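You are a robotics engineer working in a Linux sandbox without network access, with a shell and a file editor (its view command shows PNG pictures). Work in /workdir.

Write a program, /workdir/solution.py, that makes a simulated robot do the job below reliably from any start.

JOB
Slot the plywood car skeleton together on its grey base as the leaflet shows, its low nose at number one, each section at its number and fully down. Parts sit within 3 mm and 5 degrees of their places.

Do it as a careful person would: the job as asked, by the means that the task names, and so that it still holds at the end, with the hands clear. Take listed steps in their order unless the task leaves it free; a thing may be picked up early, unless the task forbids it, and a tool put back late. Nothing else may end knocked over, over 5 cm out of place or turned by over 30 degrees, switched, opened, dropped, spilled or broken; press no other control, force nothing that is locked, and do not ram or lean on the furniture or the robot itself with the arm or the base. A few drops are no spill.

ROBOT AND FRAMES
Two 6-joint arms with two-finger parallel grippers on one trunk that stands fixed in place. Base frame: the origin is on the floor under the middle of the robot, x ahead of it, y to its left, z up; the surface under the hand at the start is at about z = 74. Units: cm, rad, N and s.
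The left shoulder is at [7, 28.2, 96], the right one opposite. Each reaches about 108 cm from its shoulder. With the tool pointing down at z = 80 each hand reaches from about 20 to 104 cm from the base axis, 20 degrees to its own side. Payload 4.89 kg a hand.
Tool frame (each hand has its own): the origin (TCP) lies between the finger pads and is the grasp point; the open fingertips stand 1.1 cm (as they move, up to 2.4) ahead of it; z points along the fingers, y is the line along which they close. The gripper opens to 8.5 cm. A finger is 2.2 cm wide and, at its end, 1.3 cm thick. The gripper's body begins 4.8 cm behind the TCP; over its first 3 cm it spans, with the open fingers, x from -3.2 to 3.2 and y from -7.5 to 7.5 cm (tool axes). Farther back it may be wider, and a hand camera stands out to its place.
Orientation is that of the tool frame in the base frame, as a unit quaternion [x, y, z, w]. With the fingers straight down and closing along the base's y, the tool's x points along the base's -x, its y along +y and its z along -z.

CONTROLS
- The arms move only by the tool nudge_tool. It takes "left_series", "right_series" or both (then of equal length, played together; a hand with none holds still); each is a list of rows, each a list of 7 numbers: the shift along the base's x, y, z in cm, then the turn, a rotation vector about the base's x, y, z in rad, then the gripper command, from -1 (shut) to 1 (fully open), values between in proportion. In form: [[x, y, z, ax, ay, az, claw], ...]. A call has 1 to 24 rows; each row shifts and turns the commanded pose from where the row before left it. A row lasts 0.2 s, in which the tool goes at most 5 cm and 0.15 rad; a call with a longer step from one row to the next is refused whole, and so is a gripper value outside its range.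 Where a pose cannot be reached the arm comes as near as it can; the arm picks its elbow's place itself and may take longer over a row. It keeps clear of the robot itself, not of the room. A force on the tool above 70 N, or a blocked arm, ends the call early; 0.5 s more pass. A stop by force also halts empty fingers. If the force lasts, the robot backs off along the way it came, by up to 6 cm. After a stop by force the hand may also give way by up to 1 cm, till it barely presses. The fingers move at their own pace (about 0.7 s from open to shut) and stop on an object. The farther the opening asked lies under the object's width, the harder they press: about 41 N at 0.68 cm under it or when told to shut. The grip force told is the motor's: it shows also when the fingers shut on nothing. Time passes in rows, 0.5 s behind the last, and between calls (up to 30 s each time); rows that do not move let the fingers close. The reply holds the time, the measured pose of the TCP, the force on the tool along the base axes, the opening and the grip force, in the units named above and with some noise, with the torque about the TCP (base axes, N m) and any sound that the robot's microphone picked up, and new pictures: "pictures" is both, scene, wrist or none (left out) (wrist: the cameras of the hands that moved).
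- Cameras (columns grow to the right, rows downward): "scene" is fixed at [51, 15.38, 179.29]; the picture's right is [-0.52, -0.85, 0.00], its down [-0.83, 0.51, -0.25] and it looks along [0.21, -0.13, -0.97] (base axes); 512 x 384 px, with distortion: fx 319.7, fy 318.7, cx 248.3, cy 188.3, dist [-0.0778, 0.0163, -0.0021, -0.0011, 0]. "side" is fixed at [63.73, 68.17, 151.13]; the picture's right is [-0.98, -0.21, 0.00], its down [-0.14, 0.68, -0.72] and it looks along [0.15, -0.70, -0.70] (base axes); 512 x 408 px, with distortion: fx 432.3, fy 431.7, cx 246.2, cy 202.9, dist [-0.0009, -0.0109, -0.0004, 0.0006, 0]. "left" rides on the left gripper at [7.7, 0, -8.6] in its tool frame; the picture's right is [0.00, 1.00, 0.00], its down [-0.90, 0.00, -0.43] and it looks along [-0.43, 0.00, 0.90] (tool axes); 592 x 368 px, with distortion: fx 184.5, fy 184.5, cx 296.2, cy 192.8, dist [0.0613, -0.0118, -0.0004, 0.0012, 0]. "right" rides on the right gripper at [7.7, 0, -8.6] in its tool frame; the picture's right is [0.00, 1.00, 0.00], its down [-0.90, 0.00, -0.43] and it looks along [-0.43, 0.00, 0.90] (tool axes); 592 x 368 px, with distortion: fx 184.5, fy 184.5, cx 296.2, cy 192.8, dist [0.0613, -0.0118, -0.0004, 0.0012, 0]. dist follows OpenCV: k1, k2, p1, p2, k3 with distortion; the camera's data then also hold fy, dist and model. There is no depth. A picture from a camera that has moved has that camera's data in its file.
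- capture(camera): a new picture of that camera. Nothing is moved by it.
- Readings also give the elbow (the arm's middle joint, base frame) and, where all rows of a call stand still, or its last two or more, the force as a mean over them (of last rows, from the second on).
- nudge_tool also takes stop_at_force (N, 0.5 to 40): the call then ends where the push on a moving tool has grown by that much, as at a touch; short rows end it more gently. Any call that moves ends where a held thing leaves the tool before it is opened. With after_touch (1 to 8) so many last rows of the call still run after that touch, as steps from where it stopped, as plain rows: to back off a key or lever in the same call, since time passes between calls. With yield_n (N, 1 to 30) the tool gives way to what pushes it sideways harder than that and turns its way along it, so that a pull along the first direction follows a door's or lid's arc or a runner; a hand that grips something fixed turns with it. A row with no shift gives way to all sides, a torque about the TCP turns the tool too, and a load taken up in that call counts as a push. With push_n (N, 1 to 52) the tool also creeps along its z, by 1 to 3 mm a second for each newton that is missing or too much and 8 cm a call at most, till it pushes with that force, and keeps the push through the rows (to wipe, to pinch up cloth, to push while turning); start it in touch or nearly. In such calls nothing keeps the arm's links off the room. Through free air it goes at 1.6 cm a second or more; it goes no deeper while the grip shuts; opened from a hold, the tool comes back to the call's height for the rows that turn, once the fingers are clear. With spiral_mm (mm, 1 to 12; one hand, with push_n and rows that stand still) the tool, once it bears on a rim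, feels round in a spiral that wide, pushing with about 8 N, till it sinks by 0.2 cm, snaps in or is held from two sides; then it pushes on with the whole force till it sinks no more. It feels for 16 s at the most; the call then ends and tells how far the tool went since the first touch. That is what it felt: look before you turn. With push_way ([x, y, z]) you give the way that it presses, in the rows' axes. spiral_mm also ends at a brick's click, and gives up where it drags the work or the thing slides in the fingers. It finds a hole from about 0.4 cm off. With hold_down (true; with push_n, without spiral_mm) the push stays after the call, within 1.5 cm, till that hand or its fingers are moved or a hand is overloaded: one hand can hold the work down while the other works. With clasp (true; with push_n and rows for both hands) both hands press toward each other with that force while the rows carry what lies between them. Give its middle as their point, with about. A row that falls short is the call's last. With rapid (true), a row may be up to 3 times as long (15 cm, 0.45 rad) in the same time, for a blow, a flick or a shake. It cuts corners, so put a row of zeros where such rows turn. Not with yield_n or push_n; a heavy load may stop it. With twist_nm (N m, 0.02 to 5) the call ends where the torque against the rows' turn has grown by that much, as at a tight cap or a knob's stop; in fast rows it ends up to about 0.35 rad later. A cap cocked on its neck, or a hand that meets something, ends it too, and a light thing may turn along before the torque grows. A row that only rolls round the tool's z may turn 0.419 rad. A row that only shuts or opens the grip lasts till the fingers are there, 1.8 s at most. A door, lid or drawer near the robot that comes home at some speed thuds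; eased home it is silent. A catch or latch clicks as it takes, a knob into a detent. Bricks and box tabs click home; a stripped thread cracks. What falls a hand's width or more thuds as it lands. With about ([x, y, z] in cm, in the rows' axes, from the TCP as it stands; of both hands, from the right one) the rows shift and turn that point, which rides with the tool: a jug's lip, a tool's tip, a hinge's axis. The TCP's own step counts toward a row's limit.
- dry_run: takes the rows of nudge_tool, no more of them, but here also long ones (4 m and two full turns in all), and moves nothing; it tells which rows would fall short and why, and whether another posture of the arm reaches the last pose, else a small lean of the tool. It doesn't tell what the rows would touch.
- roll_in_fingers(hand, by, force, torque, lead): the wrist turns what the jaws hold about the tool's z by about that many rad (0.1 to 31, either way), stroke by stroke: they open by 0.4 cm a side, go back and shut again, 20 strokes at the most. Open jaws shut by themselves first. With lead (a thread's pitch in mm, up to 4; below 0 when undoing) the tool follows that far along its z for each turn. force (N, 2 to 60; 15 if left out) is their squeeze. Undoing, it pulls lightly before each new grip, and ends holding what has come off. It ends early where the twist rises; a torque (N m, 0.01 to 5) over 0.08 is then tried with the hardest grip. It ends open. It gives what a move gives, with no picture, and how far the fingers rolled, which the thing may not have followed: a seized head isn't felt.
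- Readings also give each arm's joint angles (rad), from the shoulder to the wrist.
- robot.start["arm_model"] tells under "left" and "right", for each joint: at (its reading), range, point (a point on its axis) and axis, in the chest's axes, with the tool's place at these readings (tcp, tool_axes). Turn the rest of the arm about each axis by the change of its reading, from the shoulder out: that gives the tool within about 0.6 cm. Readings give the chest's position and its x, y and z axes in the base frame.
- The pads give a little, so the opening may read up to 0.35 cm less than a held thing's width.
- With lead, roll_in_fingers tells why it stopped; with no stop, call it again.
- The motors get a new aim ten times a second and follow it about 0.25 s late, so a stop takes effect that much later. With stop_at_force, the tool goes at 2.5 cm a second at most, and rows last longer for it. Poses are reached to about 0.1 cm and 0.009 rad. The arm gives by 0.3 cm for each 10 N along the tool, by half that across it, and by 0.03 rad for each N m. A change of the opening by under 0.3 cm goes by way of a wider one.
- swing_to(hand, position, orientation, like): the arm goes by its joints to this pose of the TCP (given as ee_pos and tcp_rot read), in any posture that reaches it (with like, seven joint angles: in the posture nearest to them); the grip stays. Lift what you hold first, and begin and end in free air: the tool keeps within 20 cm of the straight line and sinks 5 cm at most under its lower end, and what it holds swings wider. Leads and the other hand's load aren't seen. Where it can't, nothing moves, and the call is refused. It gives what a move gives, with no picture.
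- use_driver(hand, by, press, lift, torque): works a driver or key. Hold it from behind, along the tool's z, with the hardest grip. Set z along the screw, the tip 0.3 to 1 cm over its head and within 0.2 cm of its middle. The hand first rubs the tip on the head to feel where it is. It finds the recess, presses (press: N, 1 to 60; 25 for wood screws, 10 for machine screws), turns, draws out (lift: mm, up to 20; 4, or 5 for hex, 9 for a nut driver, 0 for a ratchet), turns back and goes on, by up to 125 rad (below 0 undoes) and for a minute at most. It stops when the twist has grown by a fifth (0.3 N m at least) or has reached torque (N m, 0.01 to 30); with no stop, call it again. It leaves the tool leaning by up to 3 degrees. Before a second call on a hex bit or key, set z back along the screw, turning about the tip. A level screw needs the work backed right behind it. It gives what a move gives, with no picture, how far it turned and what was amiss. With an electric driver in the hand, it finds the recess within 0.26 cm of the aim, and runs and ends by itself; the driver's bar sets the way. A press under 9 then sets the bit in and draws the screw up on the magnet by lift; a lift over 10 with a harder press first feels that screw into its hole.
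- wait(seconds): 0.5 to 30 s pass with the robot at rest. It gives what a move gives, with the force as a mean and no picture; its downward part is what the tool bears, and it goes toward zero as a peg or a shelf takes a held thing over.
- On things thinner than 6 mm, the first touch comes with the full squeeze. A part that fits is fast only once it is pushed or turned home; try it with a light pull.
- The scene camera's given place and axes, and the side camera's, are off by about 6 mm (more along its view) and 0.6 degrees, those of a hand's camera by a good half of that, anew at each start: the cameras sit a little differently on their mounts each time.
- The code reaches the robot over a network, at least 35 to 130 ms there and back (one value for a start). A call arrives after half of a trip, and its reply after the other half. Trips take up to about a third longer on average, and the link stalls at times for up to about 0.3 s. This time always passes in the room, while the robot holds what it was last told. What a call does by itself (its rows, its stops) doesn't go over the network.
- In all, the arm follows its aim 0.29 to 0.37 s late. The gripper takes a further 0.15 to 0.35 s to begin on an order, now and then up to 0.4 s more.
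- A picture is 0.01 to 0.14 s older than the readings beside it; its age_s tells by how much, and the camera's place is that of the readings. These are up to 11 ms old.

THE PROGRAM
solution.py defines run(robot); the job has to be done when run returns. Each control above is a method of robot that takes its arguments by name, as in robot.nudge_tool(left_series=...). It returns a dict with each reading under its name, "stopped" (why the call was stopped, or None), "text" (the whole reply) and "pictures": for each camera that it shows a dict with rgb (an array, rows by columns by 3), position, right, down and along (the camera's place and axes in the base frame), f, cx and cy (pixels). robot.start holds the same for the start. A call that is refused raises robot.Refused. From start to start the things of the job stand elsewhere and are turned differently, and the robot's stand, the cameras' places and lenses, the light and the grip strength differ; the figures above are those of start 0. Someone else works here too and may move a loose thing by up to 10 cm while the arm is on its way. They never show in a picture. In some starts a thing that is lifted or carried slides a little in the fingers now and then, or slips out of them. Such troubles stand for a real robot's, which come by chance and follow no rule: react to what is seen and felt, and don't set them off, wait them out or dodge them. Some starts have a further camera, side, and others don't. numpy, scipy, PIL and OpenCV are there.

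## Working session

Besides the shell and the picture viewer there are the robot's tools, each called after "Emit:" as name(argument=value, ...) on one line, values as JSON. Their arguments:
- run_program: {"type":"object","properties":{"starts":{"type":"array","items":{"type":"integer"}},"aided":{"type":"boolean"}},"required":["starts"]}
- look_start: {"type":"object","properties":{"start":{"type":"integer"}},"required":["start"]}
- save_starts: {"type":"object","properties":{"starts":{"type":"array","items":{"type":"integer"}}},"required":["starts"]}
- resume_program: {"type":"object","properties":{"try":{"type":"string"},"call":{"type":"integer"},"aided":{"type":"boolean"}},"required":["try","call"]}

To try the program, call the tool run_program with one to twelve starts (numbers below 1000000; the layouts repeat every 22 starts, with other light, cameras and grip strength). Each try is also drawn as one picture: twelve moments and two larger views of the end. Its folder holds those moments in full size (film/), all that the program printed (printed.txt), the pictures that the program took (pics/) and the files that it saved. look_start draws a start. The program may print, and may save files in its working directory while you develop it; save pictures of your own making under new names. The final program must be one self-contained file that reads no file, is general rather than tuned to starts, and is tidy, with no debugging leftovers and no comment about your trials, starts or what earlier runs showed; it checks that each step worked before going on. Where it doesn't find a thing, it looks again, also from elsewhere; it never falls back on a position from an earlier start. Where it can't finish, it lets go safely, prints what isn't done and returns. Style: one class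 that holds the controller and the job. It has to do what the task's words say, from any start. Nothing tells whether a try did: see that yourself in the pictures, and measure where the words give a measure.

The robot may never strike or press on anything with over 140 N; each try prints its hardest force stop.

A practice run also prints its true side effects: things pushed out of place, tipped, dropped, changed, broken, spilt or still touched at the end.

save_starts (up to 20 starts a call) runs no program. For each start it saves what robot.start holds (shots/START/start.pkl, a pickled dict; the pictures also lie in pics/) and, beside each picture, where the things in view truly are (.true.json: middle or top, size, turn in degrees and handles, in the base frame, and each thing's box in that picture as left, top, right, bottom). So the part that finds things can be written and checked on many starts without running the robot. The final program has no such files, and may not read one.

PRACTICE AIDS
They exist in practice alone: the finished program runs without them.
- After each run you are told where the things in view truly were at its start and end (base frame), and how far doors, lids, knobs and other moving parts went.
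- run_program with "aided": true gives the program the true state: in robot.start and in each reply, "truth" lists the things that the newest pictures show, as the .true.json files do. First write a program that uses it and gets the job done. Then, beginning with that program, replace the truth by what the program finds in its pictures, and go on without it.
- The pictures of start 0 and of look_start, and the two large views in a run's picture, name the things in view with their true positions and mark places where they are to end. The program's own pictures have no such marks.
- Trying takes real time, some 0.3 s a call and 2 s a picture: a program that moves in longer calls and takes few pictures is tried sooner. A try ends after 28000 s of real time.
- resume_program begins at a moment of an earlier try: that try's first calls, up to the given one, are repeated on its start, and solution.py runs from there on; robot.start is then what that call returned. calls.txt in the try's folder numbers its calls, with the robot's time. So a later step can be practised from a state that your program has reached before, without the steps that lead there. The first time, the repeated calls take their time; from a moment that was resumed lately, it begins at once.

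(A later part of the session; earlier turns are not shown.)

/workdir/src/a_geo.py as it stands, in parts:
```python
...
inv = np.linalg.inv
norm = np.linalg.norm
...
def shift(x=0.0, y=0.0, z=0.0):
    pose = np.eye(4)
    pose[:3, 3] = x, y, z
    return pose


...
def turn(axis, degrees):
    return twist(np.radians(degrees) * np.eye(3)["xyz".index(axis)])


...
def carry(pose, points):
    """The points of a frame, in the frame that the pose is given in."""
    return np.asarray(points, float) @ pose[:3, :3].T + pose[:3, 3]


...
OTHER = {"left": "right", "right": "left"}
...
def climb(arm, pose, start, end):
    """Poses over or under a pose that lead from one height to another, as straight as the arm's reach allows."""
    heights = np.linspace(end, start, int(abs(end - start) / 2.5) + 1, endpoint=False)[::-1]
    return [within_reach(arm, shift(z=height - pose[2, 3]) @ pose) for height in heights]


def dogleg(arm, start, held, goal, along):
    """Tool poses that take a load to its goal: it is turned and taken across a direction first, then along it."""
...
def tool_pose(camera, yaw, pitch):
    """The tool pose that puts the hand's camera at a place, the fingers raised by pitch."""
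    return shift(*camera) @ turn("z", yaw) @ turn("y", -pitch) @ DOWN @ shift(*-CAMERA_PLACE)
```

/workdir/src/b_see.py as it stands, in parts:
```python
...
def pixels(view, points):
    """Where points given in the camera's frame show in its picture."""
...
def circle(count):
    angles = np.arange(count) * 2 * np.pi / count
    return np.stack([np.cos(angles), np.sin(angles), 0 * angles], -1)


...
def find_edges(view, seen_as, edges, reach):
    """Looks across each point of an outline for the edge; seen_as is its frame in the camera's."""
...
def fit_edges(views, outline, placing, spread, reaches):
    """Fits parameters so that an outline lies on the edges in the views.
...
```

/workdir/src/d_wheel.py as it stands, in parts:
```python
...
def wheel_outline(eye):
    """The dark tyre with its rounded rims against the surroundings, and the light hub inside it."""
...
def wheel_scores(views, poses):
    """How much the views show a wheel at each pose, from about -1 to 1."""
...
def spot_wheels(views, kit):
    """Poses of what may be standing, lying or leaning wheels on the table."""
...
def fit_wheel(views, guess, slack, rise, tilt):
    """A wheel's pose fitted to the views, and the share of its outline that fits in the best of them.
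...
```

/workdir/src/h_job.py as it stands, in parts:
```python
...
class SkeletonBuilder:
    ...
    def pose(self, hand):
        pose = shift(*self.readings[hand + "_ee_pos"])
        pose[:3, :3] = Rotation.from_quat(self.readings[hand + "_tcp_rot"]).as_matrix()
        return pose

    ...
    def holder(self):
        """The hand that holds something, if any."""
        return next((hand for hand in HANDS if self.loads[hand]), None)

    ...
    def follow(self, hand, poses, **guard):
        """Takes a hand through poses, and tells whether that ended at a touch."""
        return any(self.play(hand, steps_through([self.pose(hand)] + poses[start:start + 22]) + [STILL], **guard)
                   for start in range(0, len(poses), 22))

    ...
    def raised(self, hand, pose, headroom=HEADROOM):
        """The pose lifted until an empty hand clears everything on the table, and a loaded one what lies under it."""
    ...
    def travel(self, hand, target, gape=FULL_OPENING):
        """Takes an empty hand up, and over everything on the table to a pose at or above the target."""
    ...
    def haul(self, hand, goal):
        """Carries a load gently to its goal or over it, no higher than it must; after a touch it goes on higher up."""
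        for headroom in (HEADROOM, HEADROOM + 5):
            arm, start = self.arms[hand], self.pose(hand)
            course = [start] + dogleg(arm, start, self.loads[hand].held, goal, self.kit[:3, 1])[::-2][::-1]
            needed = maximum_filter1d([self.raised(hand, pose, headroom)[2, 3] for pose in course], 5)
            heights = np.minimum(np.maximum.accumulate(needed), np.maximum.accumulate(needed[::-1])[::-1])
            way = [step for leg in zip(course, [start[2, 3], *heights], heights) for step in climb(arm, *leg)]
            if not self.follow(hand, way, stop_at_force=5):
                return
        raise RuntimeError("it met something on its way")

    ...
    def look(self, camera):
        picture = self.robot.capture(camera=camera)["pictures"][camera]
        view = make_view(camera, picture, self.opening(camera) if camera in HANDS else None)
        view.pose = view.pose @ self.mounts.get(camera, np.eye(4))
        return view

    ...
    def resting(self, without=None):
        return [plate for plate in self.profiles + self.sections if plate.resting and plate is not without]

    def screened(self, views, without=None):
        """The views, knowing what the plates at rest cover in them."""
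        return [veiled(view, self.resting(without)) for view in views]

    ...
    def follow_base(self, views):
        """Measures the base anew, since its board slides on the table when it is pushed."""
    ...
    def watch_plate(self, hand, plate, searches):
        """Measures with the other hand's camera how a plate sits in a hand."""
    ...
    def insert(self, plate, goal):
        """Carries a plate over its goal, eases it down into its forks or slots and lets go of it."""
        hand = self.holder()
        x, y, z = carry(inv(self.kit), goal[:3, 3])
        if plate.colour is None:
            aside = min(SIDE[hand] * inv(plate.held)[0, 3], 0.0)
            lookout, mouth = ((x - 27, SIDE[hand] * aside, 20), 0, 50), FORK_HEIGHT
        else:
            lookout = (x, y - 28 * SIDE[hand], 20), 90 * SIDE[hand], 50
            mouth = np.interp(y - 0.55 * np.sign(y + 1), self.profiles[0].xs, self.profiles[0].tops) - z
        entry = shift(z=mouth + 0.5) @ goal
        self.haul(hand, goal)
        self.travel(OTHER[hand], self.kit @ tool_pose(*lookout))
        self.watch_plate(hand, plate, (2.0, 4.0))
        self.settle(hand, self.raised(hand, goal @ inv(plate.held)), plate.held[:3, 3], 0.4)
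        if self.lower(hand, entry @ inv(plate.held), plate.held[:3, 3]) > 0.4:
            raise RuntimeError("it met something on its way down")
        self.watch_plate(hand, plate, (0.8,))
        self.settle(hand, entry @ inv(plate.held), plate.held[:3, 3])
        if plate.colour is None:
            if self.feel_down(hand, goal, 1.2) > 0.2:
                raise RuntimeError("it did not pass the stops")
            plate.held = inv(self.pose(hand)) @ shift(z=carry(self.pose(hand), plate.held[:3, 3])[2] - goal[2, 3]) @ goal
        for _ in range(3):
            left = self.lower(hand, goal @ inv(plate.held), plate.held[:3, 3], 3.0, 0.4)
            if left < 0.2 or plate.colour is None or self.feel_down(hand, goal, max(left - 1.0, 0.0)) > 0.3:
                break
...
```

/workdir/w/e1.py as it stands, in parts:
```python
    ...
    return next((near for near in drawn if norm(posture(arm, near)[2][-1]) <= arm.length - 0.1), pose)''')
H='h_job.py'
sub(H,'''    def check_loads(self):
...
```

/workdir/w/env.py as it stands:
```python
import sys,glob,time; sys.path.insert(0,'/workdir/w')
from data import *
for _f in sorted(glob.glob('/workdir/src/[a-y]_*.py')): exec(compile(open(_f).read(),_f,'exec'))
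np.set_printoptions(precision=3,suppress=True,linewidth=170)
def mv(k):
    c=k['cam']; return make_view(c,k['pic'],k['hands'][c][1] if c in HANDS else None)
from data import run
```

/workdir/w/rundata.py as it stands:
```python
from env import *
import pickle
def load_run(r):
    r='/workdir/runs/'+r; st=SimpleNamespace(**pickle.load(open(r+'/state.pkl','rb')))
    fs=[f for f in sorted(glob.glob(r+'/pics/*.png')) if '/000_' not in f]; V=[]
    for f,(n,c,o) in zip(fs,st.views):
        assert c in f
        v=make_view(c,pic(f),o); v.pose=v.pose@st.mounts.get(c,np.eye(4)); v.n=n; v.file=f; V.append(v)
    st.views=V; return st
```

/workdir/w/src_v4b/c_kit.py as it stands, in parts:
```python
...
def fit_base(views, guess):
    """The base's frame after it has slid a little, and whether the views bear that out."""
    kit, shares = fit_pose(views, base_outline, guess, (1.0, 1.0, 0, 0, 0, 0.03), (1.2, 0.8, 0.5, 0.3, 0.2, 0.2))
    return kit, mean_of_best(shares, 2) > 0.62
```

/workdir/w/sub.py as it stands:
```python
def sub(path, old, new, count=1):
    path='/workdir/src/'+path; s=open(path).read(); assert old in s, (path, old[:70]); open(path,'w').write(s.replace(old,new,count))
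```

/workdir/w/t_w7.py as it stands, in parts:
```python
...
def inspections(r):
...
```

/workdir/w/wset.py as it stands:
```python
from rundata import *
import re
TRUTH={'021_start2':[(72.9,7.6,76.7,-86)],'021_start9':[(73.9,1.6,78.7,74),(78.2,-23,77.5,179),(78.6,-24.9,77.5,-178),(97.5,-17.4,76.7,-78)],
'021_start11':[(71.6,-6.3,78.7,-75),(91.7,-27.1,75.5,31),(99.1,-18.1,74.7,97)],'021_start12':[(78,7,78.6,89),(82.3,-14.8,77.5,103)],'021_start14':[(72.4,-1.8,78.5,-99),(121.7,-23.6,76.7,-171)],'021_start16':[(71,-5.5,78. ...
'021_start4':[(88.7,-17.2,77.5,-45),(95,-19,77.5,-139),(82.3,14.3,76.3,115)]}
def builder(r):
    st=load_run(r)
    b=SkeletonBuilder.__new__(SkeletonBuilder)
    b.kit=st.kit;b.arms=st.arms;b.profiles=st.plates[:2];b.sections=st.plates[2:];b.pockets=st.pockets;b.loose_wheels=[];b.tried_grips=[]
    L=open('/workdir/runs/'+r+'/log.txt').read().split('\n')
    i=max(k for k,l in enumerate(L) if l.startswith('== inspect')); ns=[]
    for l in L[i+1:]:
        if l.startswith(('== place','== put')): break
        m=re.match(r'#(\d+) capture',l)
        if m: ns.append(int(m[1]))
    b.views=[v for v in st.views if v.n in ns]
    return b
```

```bash
cd /workdir/w && cat > e2.py <<'E'
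from sub import sub
H='h_job.py'
sub(H,'''            course = [start] + dogleg(arm, start, self.loads[hand].held, goal, self.kit[:3, 1])[::-2][::-1]
            needed = maximum_filter1d([self.raised(hand, pose, headroom)[2, 3] for pose in course], 5)
            heights = np.minimum(np.maximum.accumulate(needed), np.maximum.accumulate(needed[::-1])[::-1])
            way = [step for leg in zip(course, [start[2, 3], *heights], heights) for step in climb(arm, *leg)]
            if not self.follow(hand, way, stop_at_force=5):
                return
''','''            course = dogleg(arm, start, self.loads[hand].held, goal, self.kit[:3, 1])
            needed = maximum_filter1d([self.raised(hand, pose, headroom)[2, 3] for pose in course], 9)
            heights = np.minimum(np.maximum.accumulate(needed), np.maximum.accumulate(needed[::-1])[::-1])
            course, heights = course[:-1:2] + course[-1:], [start[2, 3], *heights[:-1:2], heights[-1]]
            way = [step for leg in zip(course, heights, heights[1:]) for step in climb(arm, *leg)]
            if not self.follow(hand, way, stop_at_force=5):
                return
            self.in_doubt = True
            touched = np.argmin(norm(way - self.pose(hand), axis=(1, 2)))
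            self.follow(hand, [way[max(touched - 1, 0)]])
''')
sub(H,'''        self.travel(OTHER[hand], self.kit @ tool_pose(*lookout))
        self.watch_plate(hand, plate, (2.0, 4.0))
''','''        self.travel(OTHER[hand], self.kit @ tool_pose(*lookout))
        if self.in_doubt:
            self.follow_base([self.look(OTHER[hand])])
        goal = self.kit @ seat
        entry = shift(z=mouth + 0.5) @ goal
        self.watch_plate(hand, plate, (2.0, 4.0))
''')
sub(H,'''        entry = shift(z=mouth + 0.5) @ goal
        self.haul(hand, goal)
''','''        self.haul(hand, goal)
''')
sub(H,'''        hand = self.holder()
        x, y, z = carry(inv(self.kit), goal[:3, 3])
''','''        hand, seat = self.holder(), inv(self.kit) @ goal
        x, y, z = seat[:3, 3]
''')
E
python3 e2.py; python3 t_h1.py | cut -c1-200 | sed -n 3,4p
for r in 0 7 13 14 19 10; do echo "--- $r"; grep -n "^!! \|DROP\|plan_wheel\|^== put" ../runs/027_start$r/log.txt | grep -v "stops'" | cut -c1-150 | awk '/wheel/{f=1} f' | head -40; done
```

```text
b left 2.5 0.9s
    19 21,-1,3.4 17,-1,3.4 13,-1,3.4 9,-1,4.8 7,-1,9.3 7,-1,13.7 3,-1,13.7 -1,-1,11.5 -1,-1,7.1 -2,-1,4.6 -2,-1,4.6
--- 0
434:   plan_wheel (3s) cost=0.4 width=5.4 gape=7.2 hand=right index=26 grip [-0.   0.   0.4] [ 0. -0. -1.]
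446:   DROP the far front wheel 0 41
451:   DROP the far front wheel 35 42
456:!! place_wheel RuntimeError('it slipped out of the fingers')
499:   plan_wheel (4s) cost=1.1 width=5.4 gape=7.2 hand=right index=9 grip [-0.  -0.   1.1] [ 0.  0. -1.]
528:   plan_wheel (3s) cost=1.1 width=5.4 gape=7.2 hand=right index=27 grip [-0.   0.   1.1] [ 0. -0. -1.]
540:   DROP the far rear wheel 26 32
546:!! place_wheel RuntimeError('it slipped out of the fingers')
605:   plan_wheel (4s) cost=1.9 width=5.4 gape=7.2 hand=right index=31 grip [-0.   -0.38  1.03] [ 0.    0.34 -0.94]
631:   plan_wheel (1s) cost=1.2 width=5.4 gape=7.2 hand=right index=13 grip [0.   1.63 0.83] [ 0.   -0.64 -0.77]
644:   DROP the near front wheel 34 59
649:!! place_wheel RuntimeError('it slipped out of the fingers')
701:   plan_wheel None (1s)
702:!! place_wheel RuntimeError('no wheel was found within reach')
754:   plan_wheel None (2s)
755:!! place_wheel RuntimeError('no wheel was found within reach')
807:   plan_wheel None (2s)
808:!! place_wheel RuntimeError('no wheel was found within reach')
858:   plan_wheel None (1s)
859:!! place_wheel RuntimeError('no wheel was found within reach')
914:   plan_wheel None (1s)
915:!! place_wheel RuntimeError('no wheel was found within reach')
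968:   plan_wheel None (2s)
969:!! place_wheel RuntimeError('no wheel was found within reach')
1021:   plan_wheel None (2s)
1022:!! place_wheel RuntimeError('no wheel was found within reach')
1074:   plan_wheel None (2s)
1075:!! place_wheel RuntimeError('no wheel was found within reach')
1130:   plan_wheel (2s) cost=1.5 width=5.4 gape=7.2 hand=left index=25 grip [-0.    0.19  1.08] [ 0.   -0.17 -0.98]
1135:!! place_wheel RuntimeError('it was not where it had been')
1190:   plan_wheel None (2s)
1191:!! place_wheel RuntimeError('no wheel was found within reach')
1245:   plan_wheel None (2s)
1246:!! place_wheel RuntimeError('no wheel was found within reach')
1247:== put_back
--- 7
426:   plan_wheel (0s) cost=0.4 width=5.4 gape=7.2 hand=right index=8 grip [-0.  -0.   0.4] [ 0.  0. -1.]
439:   DROP the far front wheel 55 86
445:!! place_wheel RuntimeError('it slipped out of the fingers')
489:   plan_wheel (1s) cost=1.1 width=5.4 gape=7.2 hand=right index=9 grip [-0.  -0.   1.1] [ 0.  0. -1.]
516:   plan_wheel (2s) cost=1.9 width=5.4 gape=7.2 hand=right index=5 grip [-0.    0.38  1.03] [ 0.   -0.34 -0.94]
528:   DROP the far rear wheel 46 51
536:!! place_wheel RuntimeError('it met something on its way down')
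540:!! place_wheel RuntimeError('it met something on its way down')
558:   plan_wheel (1s) cost=1.2 width=5.4 gape=7.2 hand=right index=22 grip [-0.    0.14  0.38] [ 0.   -0.34 -0.94]
571:   DROP the near front wheel 31 48
577:   DROP the near front wheel 24 29
582:!! place_wheel RuntimeError('it slipped out of the fingers')
622:   plan_wheel (3s) cost=1.2 width=5.4 gape=7.2 hand=right index=13 grip [0.   1.63 0.83] [ 0.   -0.64 -0.77]
650:   plan_wheel None (3s)
651:!! place_wheel RuntimeError('no wheel was found within reach')
690:   plan_wheel None (4s)
691:!! place_wheel RuntimeError('no wheel was found within reach')
729:   plan_wheel None (4s)
730:!! place_wheel RuntimeError('no wheel was found within reach')
768:   plan_wheel None (4s)
769:!! place_wheel RuntimeError('no wheel was found within reach')
807:   plan_wheel None (3s)
808:!! place_wheel RuntimeError('no wheel was found within reach')
847:   plan_wheel None (3s)
848:!! place_wheel RuntimeError('no wheel was found within reach')
849:== put_back
--- 13
985:   plan_wheel (0s) cost=0.4 width=5.4 gape=7.2 hand=right index=26 grip [-0.   0.   0.4] [ 0. -0. -1.]
997:   DROP the far front wheel 32 62
1002:!! place_wheel RuntimeError('it slipped out of the fingers')
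1047:   plan_wheel (0s) cost=0.4 width=5.4 gape=7.2 hand=right index=26 grip [-0.   0.   0.4] [ 0. -0. -1.]
1062:!! place_wheel RuntimeError('it slipped out of the fingers')
1105:   plan_wheel (0s) cost=0.4 width=5.4 gape=7.2 hand=right index=8 grip [-0.  -0.   0.4] [ 0.  0. -1.]
1135:   plan_wheel (2s) cost=1.9 width=5.4 gape=7.2 hand=right index=5 grip [-0.    0.38  1.03] [ 0.   -0.34 -0.94]
1148:   DROP the far rear wheel 42 49
1153:!! place_wheel RuntimeError('it slipped out of the fingers')
1209:   plan_wheel (2s) cost=1.2 width=5.4 gape=7.2 hand=right index=13 grip [0.   1.63 0.83] [ 0.   -0.64 -0.77]
1240:!! place_wheel RuntimeError('it does not sit in its pocket')
1297:   plan_wheel (3s) cost=1.9 width=5.4 gape=7.2 hand=right index=5 grip [-0.    0.38  1.03] [ 0.   -0.34 -0.94]
1317:!! place_wheel RuntimeError('it met something on its way down')
1318:== put_back
1388:   plan_wheel (4s) cost=1.9 width=5.4 gape=7.2 hand=right index=23 grip [-0.    0.38  1.03] [ 0.   -0.34 -0.94]
1407:!! place_wheel RuntimeError('it met something on its way down')
1411:!! place_wheel RuntimeError('it met something on its way down')
1415:!! place_wheel RuntimeError('it met something on its way down')
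1416:== put_back
1479:   plan_wheel (2s) cost=0.8 width=5.4 gape=7.2 hand=left index=24 grip [-0.    0.07  0.39] [ 0.   -0.17 -0.98]
1510:   plan_wheel (3s) cost=1.9 width=5.4 gape=7.2 hand=right index=31 grip [-0.   -0.38  1.03] [ 0.    0.34 -0.94]
1516:!! place_wheel RuntimeError('it was not where it had been')
1556:   plan_wheel (3s) cost=1.2 width=5.4 gape=7.2 hand=right index=13 grip [0.   1.63 0.83] [ 0.   -0.64 -0.77]
1587:== put_back
--- 14
646:   plan_wheel (0s) cost=0.8 width=5.4 gape=7.2 hand=right index=28 grip [-0.   -0.07  0.39] [ 0.    0.17 -0.98]
657:   DROP the far front wheel 3 25
661:!! place_wheel RuntimeError('it slipped out of the fingers')
706:   plan_wheel (0s) cost=0.4 width=5.4 gape=7.2 hand=right index=8 grip [-0.  -0.   0.4] [ 0.  0. -1.]
738:   plan_wheel (3s) cost=1.9 width=5.4 gape=7.2 hand=right index=31 grip [-0.   -0.38  1.03] [ 0.    0.34 -0.94]
751:   DROP the far rear wheel 2 6
755:!! place_wheel RuntimeError('it slipped out of the fingers')
795:   plan_wheel (6s) cost=1.2 width=5.4 gape=7.2 hand=right index=13 grip [0.   1.63 0.83] [ 0.   -0.64 -0.77]
826:!! place_wheel RuntimeError('it does not sit in its pocket')
868:   plan_wheel (2s) cost=1.9 width=5.4 gape=7.2 hand=right index=5 grip [-0.    0.38  1.03] [ 0.   -0.34 -0.94]
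901:   plan_wheel (1s) cost=1.2 width=5.4 gape=7.2 hand=right index=13 grip [0.   1.63 0.83] [ 0.   -0.64 -0.77]
914:   DROP the near front wheel 24 55
919:!! place_wheel RuntimeError('it slipped out of the fingers')
960:   plan_wheel (0s) cost=1.2 width=5.4 gape=7.2 hand=right index=13 grip [0.   1.63 0.83] [ 0.   -0.64 -0.77]
988:   plan_wheel None (2s)
989:!! place_wheel RuntimeError('no wheel was found within reach')
1029:   plan_wheel None (2s)
1030:!! place_wheel RuntimeError('no wheel was found within reach')
1069:   plan_wheel None (2s)
1070:!! place_wheel RuntimeError('no wheel was found within reach')
1109:   plan_wheel None (2s)
1110:!! place_wheel RuntimeError('no wheel was found within reach')
1149:   plan_wheel None (2s)
1150:!! place_wheel RuntimeError('no wheel was found within reach')
1190:   plan_wheel None (2s)
1191:!! place_wheel RuntimeError('no wheel was found within reach')
1192:== put_back
--- 19
781:   plan_wheel (2s) cost=0.4 width=5.4 gape=7.2 hand=right index=8 grip [-0.  -0.   0.4] [ 0.  0. -1.]
794:   DROP the far front wheel 17 50
798:!! place_wheel RuntimeError('it slipped out of the fingers')
841:   plan_wheel (2s) cost=0.4 width=5.4 gape=7.2 hand=right index=8 grip [-0.  -0.   0.4] [ 0.  0. -1.]
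870:   plan_wheel (2s) cost=1.9 width=5.4 gape=7.2 hand=right index=31 grip [-0.   -0.38  1.03] [ 0.    0.34 -0.94]
882:   DROP the far rear wheel 17 24
886:!! place_wheel RuntimeError('it slipped out of the fingers')
942:   plan_wheel (3s) cost=1.2 width=5.4 gape=7.2 hand=right index=22 grip [-0.    0.14  0.38] [ 0.   -0.34 -0.94]
959:!! place_wheel RuntimeError('it met something on its way down')
965:!! place_wheel RuntimeError('it met something on its way down')
966:== put_back
1028:   plan_wheel (2s) cost=1.2 width=5.4 gape=7.2 hand=right index=22 grip [-0.    0.14  0.38] [ 0.   -0.34 -0.94]
1044:!! place_wheel RuntimeError('it met something on its way down')
1050:!! place_wheel RuntimeError('it met something on its way down')
1056:!! place_wheel RuntimeError('it met something on its way down')
1057:== put_back
1104:   plan_wheel (2s) cost=1.2 width=5.4 gape=7.2 hand=right index=13 grip [0.   1.63 0.83] [ 0.   -0.64 -0.77]
1138:   plan_wheel (2s) cost=1.2 width=5.4 gape=7.2 hand=right index=13 grip [0.   1.63 0.83] [ 0.   -0.64 -0.77]
1167:== put_back
--- 10
460:   plan_wheel (2s) cost=1.1 width=5.4 gape=7.2 hand=right index=27 grip [-0.   0.   1.1] [ 0. -0. -1.]
472:   DROP the far front wheel 4 8
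476:!! place_wheel RuntimeError('it slipped out of the fingers')
518:   plan_wheel (3s) cost=1.1 width=5.4 gape=7.2 hand=right index=27 grip [-0.   0.   1.1] [ 0. -0. -1.]
558:   plan_wheel (3s) cost=2.0 width=5.4 gape=7.2 hand=right index=19 grip [0.   1.76 0.  ] [ 0.   -0.94 -0.34]
571:   DROP the far rear wheel 7 11
575:!! place_wheel RuntimeError('it slipped out of the fingers')
616:   plan_wheel (4s) cost=1.9 width=5.4 gape=7.2 hand=right index=5 grip [-0.    0.38  1.03] [ 0.   -0.34 -0.94]
644:   plan_wheel (1s) cost=1.2 width=5.4 gape=7.2 hand=right index=13 grip [0.   1.63 0.83] [ 0.   -0.64 -0.77]
657:   DROP the near front wheel 0 8
661:!! place_wheel RuntimeError('it slipped out of the fingers')
701:   plan_wheel (1s) cost=1.2 width=5.4 gape=7.2 hand=right index=13 grip [0.   1.63 0.83] [ 0.   -0.64 -0.77]
731:   plan_wheel (2s) cost=2.7 width=5.4 gape=7.2 hand=right index=19 grip [-0.    0.71  0.84] [ 0.   -0.64 -0.77]
744:   DROP the near rear wheel 18 22
749:!! place_wheel RuntimeError('it met something on its way down')
753:!! place_wheel RuntimeError('it met something on its way down')
756:!! place_wheel RuntimeError('it slipped out of the fingers')
760:!! inspect RuntimeError('stopped in row 3 (right hand): the held thing left the tool; the commanded pose is now the measured one')
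799:== put_back
```

```bash
cd /workdir/w; sed -n 1018,1030p ../runs/027_start14/log.txt | cut -c1-190; grep -n "fit_wheel.*at \[ *\(29\|30\|31\)\." ../runs/027_start14/log.txt | cut -c1-150 | head -8; echo; sed -n 930,967p ../runs/027_start19/log.txt | cut -c1-190
```

```text
== find_wheels
   fit_wheel  share 0.79 moved [ 0.09 -0.01  0.1 ] [-0.26  0.    0.37]  at [ 7.41 10.59  2.8 ] x[-0.01, 1.0, -0.0] y[-1.0, -0.01, -0.0] z[-0.0, -0.0, 1.0]
   fit_wheel  share 0.79 moved [-0.    0.07  0.02] [-0.08  0.   -0.49]  at [  7.33 -10.5    2.72] x[0.01, 1.0, 0.0] y[-1.0, 0.01, -0.0] z[-0.0, 0.0, 1.0]
   fit_wheel  share 0.86 moved [-0.04  0.09  0.03] [ 0.12  0.   -0.09]  at [-5.49 10.46  2.73] x[0.0, 1.0, -0.0] y[-1.0, 0.0, 0.0] z[0.0, -0.0, 1.0]
   fit_wheel  share 1.0 moved [0.01 0.01 0.03] [-0.01  0.   -0.15]  at [ 31.08 -12.18   0.8 ] x[0.76, 0.65, -0.0] y[-0.65, 0.76, 0.0] z[0.0, -0.0, 1.0]
   fit_wheel  share 0.86 moved [-0.04 -0.51  0.04] [ 0.15 -0.   -0.09]  at [-5.49 10.46  2.74] x[0.0, 1.0, -0.0] y[-1.0, 0.0, 0.0] z[0.0, -0.0, 1.0]
   fit_wheel  share 1.0 moved [-0.46  0.05  0.1 ] [ 0.24  0.   10.21]  at [ 31.08 -12.18   0.8 ] x[0.76, 0.65, 0.0] y[-0.65, 0.76, 0.0] z[0.0, -0.0, 1.0]
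   fit_wheel  share 1.0 moved [1.34 0.17 0.1 ] [ 0.23  0.   10.21]  at [ 31.08 -12.18   0.8 ] x[0.76, 0.65, 0.0] y[-0.65, 0.76, 0.0] z[0.0, -0.0, 1.0]
   fit_wheel  share 0.85 moved [ 0.17 -0.25  0.19] [ -7.11   0.   -13.05]  at [-5.49 10.46  2.73] x[0.0, 1.0, 0.01] y[-1.0, 0.0, 0.01] z[0.01, -0.01, 1.0]
   fit_wheel  share 1.0 moved [0.1  0.19 0.24] [1.16 0.   4.82]  at [ 31.08 -12.18   0.8 ] x[0.74, 0.63, 0.23] y[-0.65, 0.76, 0.0] z[-0.17, -0.15, 0.97]
== place_wheel the near rear wheel
   plan_wheel None (2s)
!! place_wheel RuntimeError('no wheel was found within reach')
58:   fit_wheel  share 1.0 moved [-0.56 -0.16  0.05] [-0.26 -0.    5.27]  at [ 30.94 -22.66   0.75] x[1.0, 0.09, -0.0] y[-0.09, 1.0, -0.0] z[-0.0, 0.0
59:   fit_wheel  share 0.9 moved [0.94 0.41 0.04] [0.62 0.   9.99]  at [ 30.61 -12.68   0.74] x[0.77, 0.64, 0.0] y[-0.64, 0.77, 0.01] z[0.01, -0.01, 1
61:   fit_wheel  share 1.0 moved [0.99 0.09 0.05] [-0.24  0.   -9.64]  at [ 30.93 -22.66   0.75] x[1.0, 0.09, 0.0] y[-0.09, 1.0, -0.0] z[-0.0, 0.0, 1.
62:   fit_wheel  share 0.9 moved [-0.85  0.29  0.03] [0.6  0.   9.96]  at [ 30.62 -12.67   0.73] x[0.77, 0.64, 0.0] y[-0.64, 0.77, 0.01] z[0.01, -0.01
64:   fit_wheel  share 0.75 moved [ 0.96 -0.02 -0.25] [ 0.47  0.   -7.74]  at [ 29.43 -22.77   0.45] x[0.99, 0.13, -0.0] y[-0.13, 0.99, 0.01] z[0.0, -
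65:   fit_wheel  share 1.0 moved [-0.51 -0.14  0.71] [ 2.15 -0.    0.62]  at [ 30.94 -22.66   0.74] x[1.0, 0.09, -0.02] y[-0.09, 1.0, -0.01] z[0.02, 0
67:   fit_wheel  share 0.93 moved [0.13 0.28 0.17] [4.5 0.  6.2]  at [ 30.62 -12.67   0.72] x[0.7, 0.59, -0.41] y[-0.64, 0.77, 0.01] z[0.32, 0.26, 0.9
230:   fit_wheel  share 1.0 moved [ 0.07  0.04 -0.01] [0.74 0.   0.01]  at [ 31.54 -22.41   0.74] x[1.0, 0.1, 0.0] y[-0.1, 1.0, 0.01] z[0.0, -0.01, 1.

#476 t1192 R n15 d[41.51 35.59 -5.36] r0.179 g8.5  -> [22.18 -9.87 20.69] F[0.4, -0.2, 0.6] T[0.02, -0.01, 0.03] o8.5 0.1N
#477 capture right
== find_wheels
   fit_wheel  share 0.83 moved [-0.15  0.07  0.01] [ 0.68 -0.    0.13]  at [ 7.33 10.35  2.71] x[-0.0, 1.0, 0.0] y[-1.0, -0.0, 0.01] z[0.01, 0.0, 1.0]
   fit_wheel  share 1.0 moved [-0.  0. -0.] [-0.2  -0.    0.45]  at [ 29.79 -27.4    0.78] x[-0.08, 1.0, 0.0] y[-1.0, -0.08, 0.01] z[0.01, 0.0, 1.0]
   fit_wheel  share 1.0 moved [ 0.   -0.01 -0.  ] [ 0.08 -0.    0.11]  at [ 11.5  -35.48  -1.23] x[0.07, 1.0, 0.0] y[-0.01, -0.0, 1.0] z[1.0, -0.07, 0.01]
   fit_wheel  share 1.0 moved [ 0.1  -0.29  0.08] [ 0.56 -0.    4.78]  at [ 29.79 -27.4    0.78] x[-0.08, 1.0, 0.0] y[-1.0, -0.08, 0.01] z[0.01, 0.0, 1.0]
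   fit_wheel  share 1.0 moved [-0.17 -0.45  0.05] [-2.47 -0.    4.27]  at [ 29.79 -27.4    0.78] x[-0.08, 0.99, 0.14] y[-1.0, -0.08, 0.01] z[0.02, -0.14, 0.99]
   fit_wheel  share 1.0 moved [ 0.    0.07 -0.02] [0.09 0.   0.51]  at [ 11.5  -35.48  -1.23] x[1.0, -0.0, 0.01] y[-0.01, -0.0, 1.0] z[0.0, -1.0, -0.0]
   fit_wheel  share 1.0 moved [-0.03 -0.54  0.04] [  2.15  -0.   -11.15]  at [ 11.5  -35.48  -1.23] x[0.98, -0.18, 0.02] y[-0.02, 0.0, 1.0] z[-0.18, -0.98, -0.0]
   fit_wheel  share 1.0 moved [ 0.08 -0.28 -0.2 ] [-15.93  -0.    20.06]  at [ 29.79 -27.41   0.78] x[0.02, 0.06, 1.0] y[-1.0, -0.08, 0.02] z[0.08, -1.0, 0.05]
== place_wheel the far rear wheel
   plan_wheel (3s) cost=1.2 width=5.4 gape=7.2 hand=right index=22 grip [-0.    0.14  0.38] [ 0.   -0.34 -0.94]
#478 t1204 R n6 d[  7.3  -17.62  -5.07] r0.181 g7.2  -> [ 29.52 -27.22  15.77] F[-0.4, 0.0, -0.2] T[-0.02, -0.04, 0.02] o7.15 0.0N
#479 capture right
   fit_wheel  share 1.0 moved [ 0.06  0.02 -0.  ] [-0.14  0.   -0.14]  at [ 29.77 -27.35   0.78] x[-0.08, 1.0, -0.0] y[-1.0, -0.08, 0.01] z[0.01, 0.0, 1.0]
#480 t1205 R n2 d[ 0.11 -0.14 -0.15] r0.012 g7.2  -> [ 29.65 -27.39  15.65] F[0.3, 0.4, -0.3] T[-0.01, -0.01, 0.01] o7.15 0.0N
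#481 t1210 R n19 d[-0.02  0.03 -9.49] r0.000 g7.2 {'stop_at_force': 5} -> [ 29.67 -27.54   6.02] F[-0.4, -0.2, -0.3] T[-0.03, 0.03, -0.01] o7.15 0.0N
#482 capture right
   fit_wheel  share 1.0 moved [ 0.02  0.02 -0.01] [-0.16  0.    0.03]  at [ 29.75 -27.33   0.77] x[-0.08, 1.0, -0.0] y[-1.0, -0.08, 0.01] z[0.01, 0.0, 1.0]
#483 t1212 R n5 d[-0.04  0.21 -2.07] r0.000 g7.2 {'stop_at_force': 5} -> [ 29.47 -27.36   4.04] F[-0.2, 0.2, 0.4] T[0.02, -0.01, -0.02] o7.15 0.0N
#484 t1214 R n6 d[ 0.16  0.03 -2.89] r0.000 g7.2 {'stop_at_force': 5} -> [ 29.79 -27.21   1.13] F[-1.2, 0.7, 0.4] T[0.03, -0.01, -0.02] o7.15 0.1N
#485 t1215 R n1 d[0. 0. 0.] r0.000 g4.4  -> [ 29.79 -27.22   1.15] F[0.2, 0.29, 0.22] T[0.03, 0.0, -0.01] o5.36 20.0N
#486 t1217 R n6 d[0.  0.  2.8] r0.000 g4.4 {'stop_at_force': 15} -> [ 29.83 -27.32   3.94] F[0.6, 0.8, -0.6] T[0.02, -0.06, 0.02] o5.36 19.9N
#487 t1223 R n23 d[-11.99   0.32   0.5 ] r1.663 g4.4 {'stop_at_force': 5} -> [ 17.66 -27.09   4.35] F[0.3, -0.2, 0.1] T[0.0, 0.02, -0.02] o5.36 20.6N
#488 t1231 R n23 d[-10.22   8.84   1.27] r1.395 g4.4 {'stop_at_force': 5} -> [  7.31 -20.7    5.11] F[-0.8, 0.2, 0.1] T[-0.02, -0.01, 0.01] o5.36 20.6N stopped in row 22 (right hand): the fo
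#489 t1240 R n15 d[ 0.15 10.26  5.73] r0.086 g4.4 {'stop_at_force': 5} -> [  7.42 -10.55  10.93] F[0.2, 0.4, -0.3] T[0.03, 0.02, 0.0] o5.36 19.9N
#490 t1242 R n6 d[-0.06  0.12 -5.09] r0.000 g4.4 {'stop_at_force': 5} -> [  7.36 -10.3    6.83] F[0.3, 0.0, 0.3] T[-0.03, -0.01, 0.03] o5.36 20.2N stopped in row 6 (right hand): the force on
#491 t1243 R n6 d[-0.   -0.14 -2.55] r0.000 g4.4 {'stop_at_force': 5} -> [  7.37 -10.29   6.82] F[0.1, 0.0, 0.8] T[-0.04, -0.01, 0.03] o5.36 19.9N stopped in row 3 (right hand): the force on
!! place_wheel RuntimeError('it met something on its way down')
== place_wheel the far rear wheel
#492 t1245 R n5 d[-0.01 -0.15 -0.94] r0.004 g4.4 {'stop_at_force': 5} -> [  7.39 -10.27   6.8 ] F[-0.2, -0.2, 0.5] T[-0.01, -0.02, 0.0] o5.36 20.0N stopped in row 5 (right hand): the force o
#493 t1248 R n6 d[-0.03 -0.16  4.04] r0.009 g4.4 {'stop_at_force': 5} -> [  7.24 -10.38  10.82] F[0.4, -0.5, 0.1] T[-0.02, -0.01, -0.02] o5.36 20.0N
#494 t1251 R n5 d[ 0.12 -0.06 -4.98] r0.000 g4.4 {'stop_at_force': 5} -> [  7.54 -10.55   6.79] F[0.2, -0.2, 0.1] T[-0.04, 0.05, 0.02] o5.36 20.0N stopped in row 5 (right hand): the force on
#495 t1252 R n6 d[-0.18  0.12 -2.51] r0.000 g4.4 {'stop_at_force': 5} -> [  7.51 -10.39   6.79] F[0.5, 0.5, 1.8] T[0.0, -0.01, 0.01] o5.36 19.7N stopped in row 3 (right hand): the force on t
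!! place_wheel RuntimeError('it met something on its way down')
== put_back
#496 t1259 R n23 d[11.89  0.01 -0.53] r1.663 g4.4 {'stop_at_force': 5} -> [ 19.23 -10.44   6.11] F[-0.9, -0.3, -0.5] T[-0.04, 0.02, 0.03] o5.36 20.4N
```

```bash
cd /workdir/w; python3 - <<'E'
from rundata import *
st=load_run('027_start19'); print([v.n for v in st.views if 440<v.n<480])
V=[v for v in st.views if 440<v.n<480]
W=st.kit@shift(7,-12,2.5); ims=[]
for v in V:
    p=pixels(v,carry(inv(v.pose),W[:3,3])); x,y=p.astype(int)
    if 0<=x<592 and 0<=y<368:
        im=cv2.getRectSubPix(v.image,(110,90),(float(p[0]),float(p[1]))); ims.append(cv2.resize(im,None,fx=3,fy=3,interpolation=cv2.INTER_CUBIC)); cv2.putText(ims[-1],str(v.n),(5,20),0,.7,(255,0,255),2)
while len(ims)%4: ims.append(0*ims[0])
cv2.imwrite('a.png',np.vstack([np.hstack(ims[i:i+4]) for i in range(0,len(ims),4)])[:,:,::-1])
E
ls ../runs/027_start14/film; python3 -c "
import cv2,glob
a=cv2.imread(sorted(glob.glob('/workdir/runs/027_start14/pics/000_scene.png'))[0]); b=cv2.imread(sorted(glob.glob('/workdir/runs/027_start14/pics/*right.png'))[-1]); import numpy as np
cv2.imwrite('/workdir/w/b.png',np.hstack([cv2.resize(a,(640,480)),cv2.resize(b,(772,480))]))"
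```

```text
[441, 451, 453, 455, 457, 459, 461, 464, 466, 468, 470, 472, 474, 477, 479]
00_0s.png
01_43s.png
02_111s.png
03_166s.png
04_250s.png
05_408s.png
06_569s.png
07_874s.png
08_1042s.png
09_1219s.png
10_1510s.png
11_1615s.png[ WARN:0@2.232] global loadsave.cpp:1063 imwrite_ Unsupported depth image for selected encoder is fallbacked to CV_8U.
```

View /workdir/w/a.png

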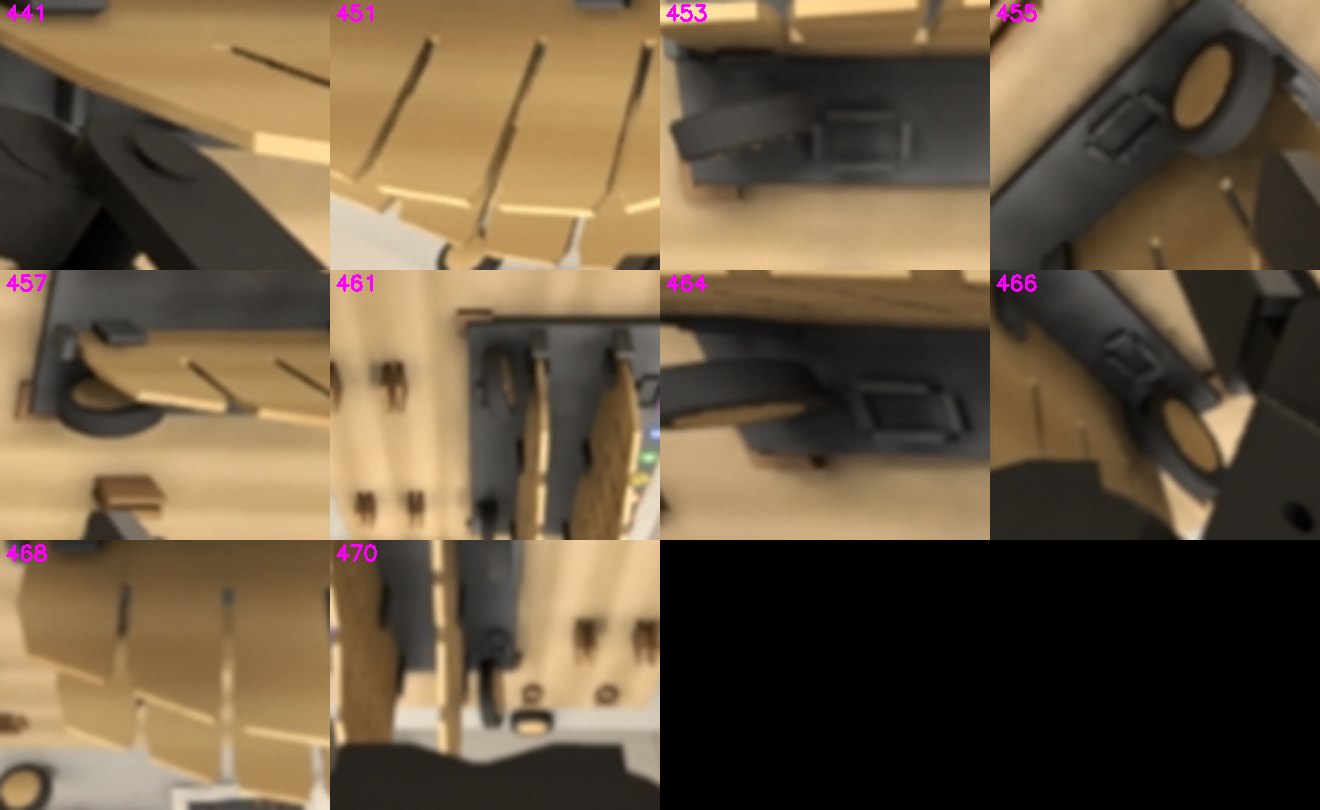

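View /workdir/w/b.png

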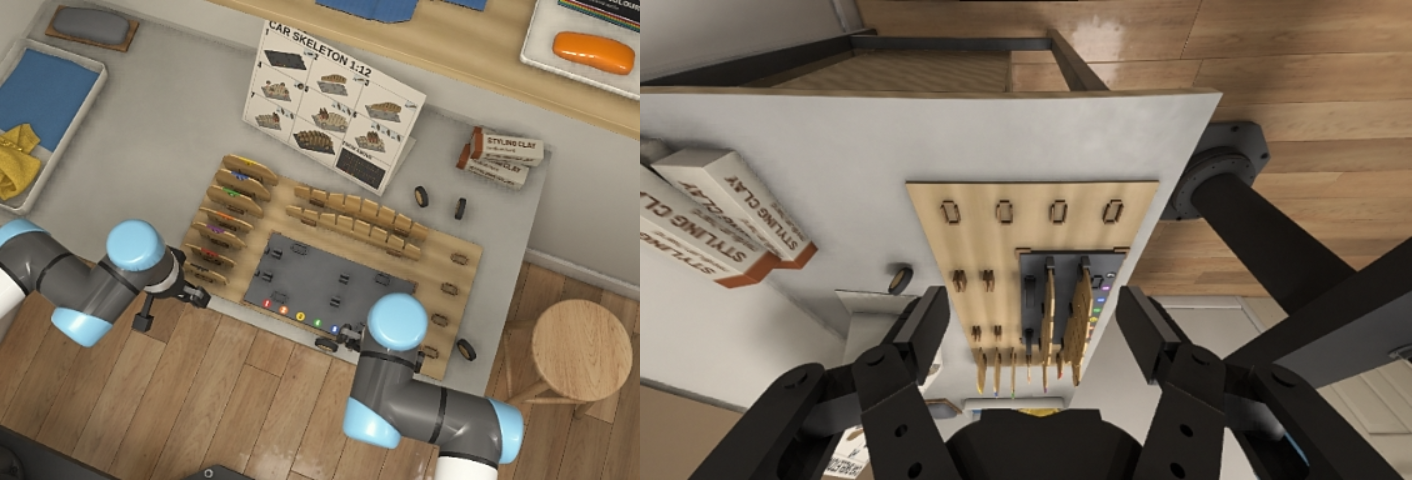

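```bash
cd /workdir/w; cat t_w8.py | head -60; python3 - <<'E'
from t_w7 import *
b,I=inspections('027_start19')
V=[vs for vs in I if any(v.n==453 for v in vs)][0]; print([v.n for v in V])
for s in b.sections: s.pose=b.kit@s.home; s.resting=True
V=b.screened(V)
G=np.array([b.kit@shift(x,y,2.7)@turn('z',a) for x in np.arange(6,9,.5) for y in np.arange(-17,-13,.5) for a in range(60,121,15)])
sc=wheel_scores(V,G); g=G[sc.argmax()]; print(sc.max(),(inv(b.kit)@g)[:3])
p,sh=fit_wheel(V,g,1,.5,.08); print(sh,(inv(b.kit)@p)[:3])
print(fit_edges(V,wheel_outline,lambda pa,v:inv(v.pose)@p,(1e-3,),(.2,))[1].round(2))
W=spot_wheels(V,b.kit); print(len(W))
for w in W:
    if norm((w-p)[:3,3])<3: q,s=fit_wheel(V,w,1,.5,.08); print((inv(b.kit)@w)[:3,3],wheel_scores(V,w[None]),s,(inv(b.kit)@q)[:3,3])
E
```

```text
from t_w7 import *
from wset import TRUTH
def spot2(views, kit, seeds=150, rounds=40):
    grid = lattice(np.arange(-12.5, 40.5, 0.5), np.arange(-39.0, 53.0, 0.5))
    grid[..., 2] = support(grid)
    random=np.random.default_rng(int(views[-1].image.sum()))
    found=[]
    for tilt,yaws in ((0,range(0,180,15)),(35,range(0,360,30)),(90,(0,))):
        lean=turn('x',tilt); 
        top=carry(lean,RADIUS*UP); h=top[2]+HALF_TREAD*np.sin(np.radians(tilt))
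        tyre=[(0,0,2*h-.5)] if tilt<90 else 2.25*circle(6)+1.2*UP
        stances=[turn('z',y)@shift(0,-top[1]*(tilt<90),h)@lean for y in yaws]
        points, total, weights = carry(kit, grid[:, :, None] + tyre), 0.0, 0.3
        for view in views:
            colours, shown = look_up(view, points)
            darkness = np.clip(np.log(np.percentile(view.image[::4, ::4, 0], 80) / (colours[..., 0] + 1)), 0, 1.5)
            total, weights = total + np.sum(darkness * shown, -1), weights + shown.sum(-1)
        darkness = total / weights
        dark = (darkness > 0.4) & (darkness > 0.75 * cv2.dilate(darkness, np.ones((7, 7))))
        places = grid[dark][np.argsort(-darkness[dark])[:4000]]
        found.append((kit @ np.reshape([shift(*place) for place in places], (-1, 1, 4, 4)) @ stances).reshape(-1, 4, 4))
    poses=np.concatenate(found); scores=wheel_scores(views,poses)
    def best(poses,scores,count,apart,floor):
        scores=scores.copy(); keep=[]
        while len(keep)<count and scores.max(initial=0)>floor:
            keep.append(scores.argmax()); p=poses[keep[-1]]
            scores[(norm(poses[:,:3,3]-p[:3,3],axis=1)<apart)]=0
        return poses[keep]
    poses=np.repeat(best(poses,scores,seeds,1.2,0.1),4,0); scores=wheel_scores(views,poses)
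    for size in np.linspace(.6,.15,rounds):
        tried=poses.copy(); tried[:,:3,3]+=random.normal(0,size,(len(poses),3))
        tried[:,:3,:3]=Rotation.from_rotvec(random.normal(0,size/2.5,(len(poses),3))).as_matrix()@poses[:,:3,:3]
        g=wheel_scores(views,tried); better=g>scores
        poses[better],scores[better]=tried[better],g[better]
    out=best(poses,scores,16,1.8,.25)
    return list(out)
def cases():
    b,I=inspections('025_start58')
    for s in b.sections: s.pose=b.kit@s.home
    for k in (1,2,3,4,5): yield f'58/{k}',b,I[k],[carry(b.kit,(-4.13,-16.1,2.77))]
    for r,T in TRUTH.items():
        b,I=inspections(r); yield r,b,I[-1],[np.array(t[:3]) for t in T]
if __name__=='__main__':
  for name,b,V,T in cases():
    V=b.screened(V); line=name
    for f in (spot_wheels,):
        t=time.time(); sp=f(V,b.kit); t1=time.time()-t; S=wheel_scores(V,np.array(sp))
        F=[fit_wheel(V,g,1.0,.5,.08) for g in sp]
        line+=f'\n   {t1:.1f}s n{len(sp)} '
        for q in T:
            m=[(round(float(s),2),i,round(float(S[i]),2)) for i,(p,s) in enumerate(F) if norm(p[:3,3]-q)<.8]
            line+=f' {max(m) if m else None}'
        seats=[(b.kit@p.seat)[:3,3] for p in b.pockets]
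        line+='  false '+str([(round(float(s),2),round(float(S[i]),2),carry(inv(b.kit),p[:3,3]).round().tolist()) for i,(p,s) in enumerate(F) if s>.65 and all(norm(p[:3,3]-q)>1.2 for q in T+seats)])
    print(line,flush=True)
[451, 453, 455, 457, 459, 461, 464, 466, 468, 470, 472, 474, 477]
0.2939205932664328 [[  0.   -1.    0.    7.5]
 [  1.    0.    0.  -15. ]
 [  0.    0.    1.    2.7]]
0.4019906323185012 [[  0.062  -0.996  -0.056   7.393]
 [  0.998   0.062   0.002 -15.148]
 [  0.002  -0.056   0.998   2.279]]
[0.   0.33 0.1  0.49 0.28 0.25 0.23 0.28 0.   0.04 0.   0.   0.  ]
40
[  7.  -15.5   2.7] [0.33] 0.30186335403726705 [  6.784 -15.691   2.651]
```

```bash
cd /workdir/w; python3 - <<'E'
from t_w7 import *
b,I=inspections('027_start19')
V=[vs for vs in I if any(v.n==453 for v in vs)][0]
for s in b.sections: s.pose=b.kit@s.home; s.resting=True
k2,sure=fit_base(b.screened(V),b.kit); print((inv(b.kit)@k2)[:3],sure); old=b.kit
for p in b.resting(): p.pose=k2@inv(b.kit)@p.pose
b.kit=k2
V=b.screened(V); R=[]
for x in np.arange(6,9,.7):
  for y in np.arange(-16.5,-13.9,.7):
    for a in range(70,121,15):
        p,s=fit_wheel(V,b.kit@shift(x,y,2.7)@turn('z',a),.6,.5,.08); R.append((s,p))
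R.sort(key=lambda r:-r[0])
for s,p in R[:60:6]: print(round(s,2),(inv(b.kit)@p)[:3,3],(inv(b.kit)@p)[:3,1],wheel_scores(V,p[None]))
p=R[0][1]; print(fit_edges(V,wheel_outline,lambda pa,v:inv(v.pose)@p,(1e-3,),(.2,))[1].round(2))
W=spot_wheels(V,b.kit); print(len(W))
for w in W:
    if norm((w-p)[:3,3])<3: q,s=fit_wheel(V,w,1,.5,.08); print((inv(b.kit)@w)[:3,3],(inv(b.kit)@w)[:3,1],wheel_scores(V,w[None]),s,(inv(b.kit)@q)[:3,3])
ims=[]
for v in V:
    c=pixels(v,carry(inv(v.pose),p[:3,3])); x,y=c.astype(int)
    if 0<=x<592 and 0<=y<368:
        im=cv2.resize(cv2.getRectSubPix(v.image,(80,70),(float(c[0]),float(c[1]))),None,fx=4,fy=4,interpolation=cv2.INTER_CUBIC)*1.4
        fr=inv(v.pose)@p; e=wheel_outline(inv(fr)[:3,3]); f=find_edges(v,fr,e,.2)
        for q,w,sh in zip((pixels(v,carry(fr,e[:,0]))-c+(40,35))*4,f.weight,f.shown): cv2.circle(im,tuple(q.astype(int)),1,(0,255,0) if w>.3 else (255,0,0) if sh else (0,0,255),-1)
        ims.append(im)
while len(ims)%4: ims.append(0*ims[0])
cv2.imwrite('a.png',np.vstack([np.hstack(ims[i:i+4]) for i in range(0,len(ims),4)])[:,:,::-1].clip(0,255).astype(np.uint8))
E
```

```text
[[ 1.     0.002  0.    -0.011]
 [-0.002  1.     0.    -0.076]
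 [ 0.     0.     1.     0.   ]] True
0.9 [  6.774 -15.062   2.714] [-0.972 -0.233  0.008] [-0.085]
0.89 [  6.774 -15.053   2.712] [-0.972 -0.234  0.007] [-0.088]
0.66 [  8.285 -16.248   1.879] [-0.996 -0.021 -0.09 ] [0.072]
0.52 [  6.854 -16.015   2.658] [-0.993  0.11   0.033] [-0.125]
0.49 [  8.539 -15.142   2.217] [-0.995 -0.004 -0.1  ] [0.06]
0.45 [  8.476 -14.833   2.053] [-0.986 -0.156 -0.054] [-0.021]
0.42 [  8.481 -15.662   2.391] [-0.984 -0.145 -0.101] [-0.039]
0.39 [  7.147 -15.06    2.764] [-0.9   -0.437  0.007] [-0.012]
0.36 [  7.815 -15.056   2.342] [-0.959  0.282 -0.008] [0.27]
0.35 [  8.53  -16.201   2.276] [-0.986 -0.14  -0.087] [-0.062]
[0.   0.38 0.55 0.89 0.9  0.51 0.71 0.24 0.   0.63 0.   0.   0.  ]
40
[  7.  -15.5   2.7] [-0.259 -0.966  0.   ] [0.348] 0.30186335403726705 [  6.818 -15.616   2.645]
[  7.  -12.5   2.7] [-0.707 -0.707  0.   ] [0.336] 0.42525647288715196 [  7.048 -12.513   2.512]
[  5.127 -17.358   2.263] [-0.993  0.033  0.117] [0.501] 0.2917933130699088 [  5.051 -17.338   2.866]
```

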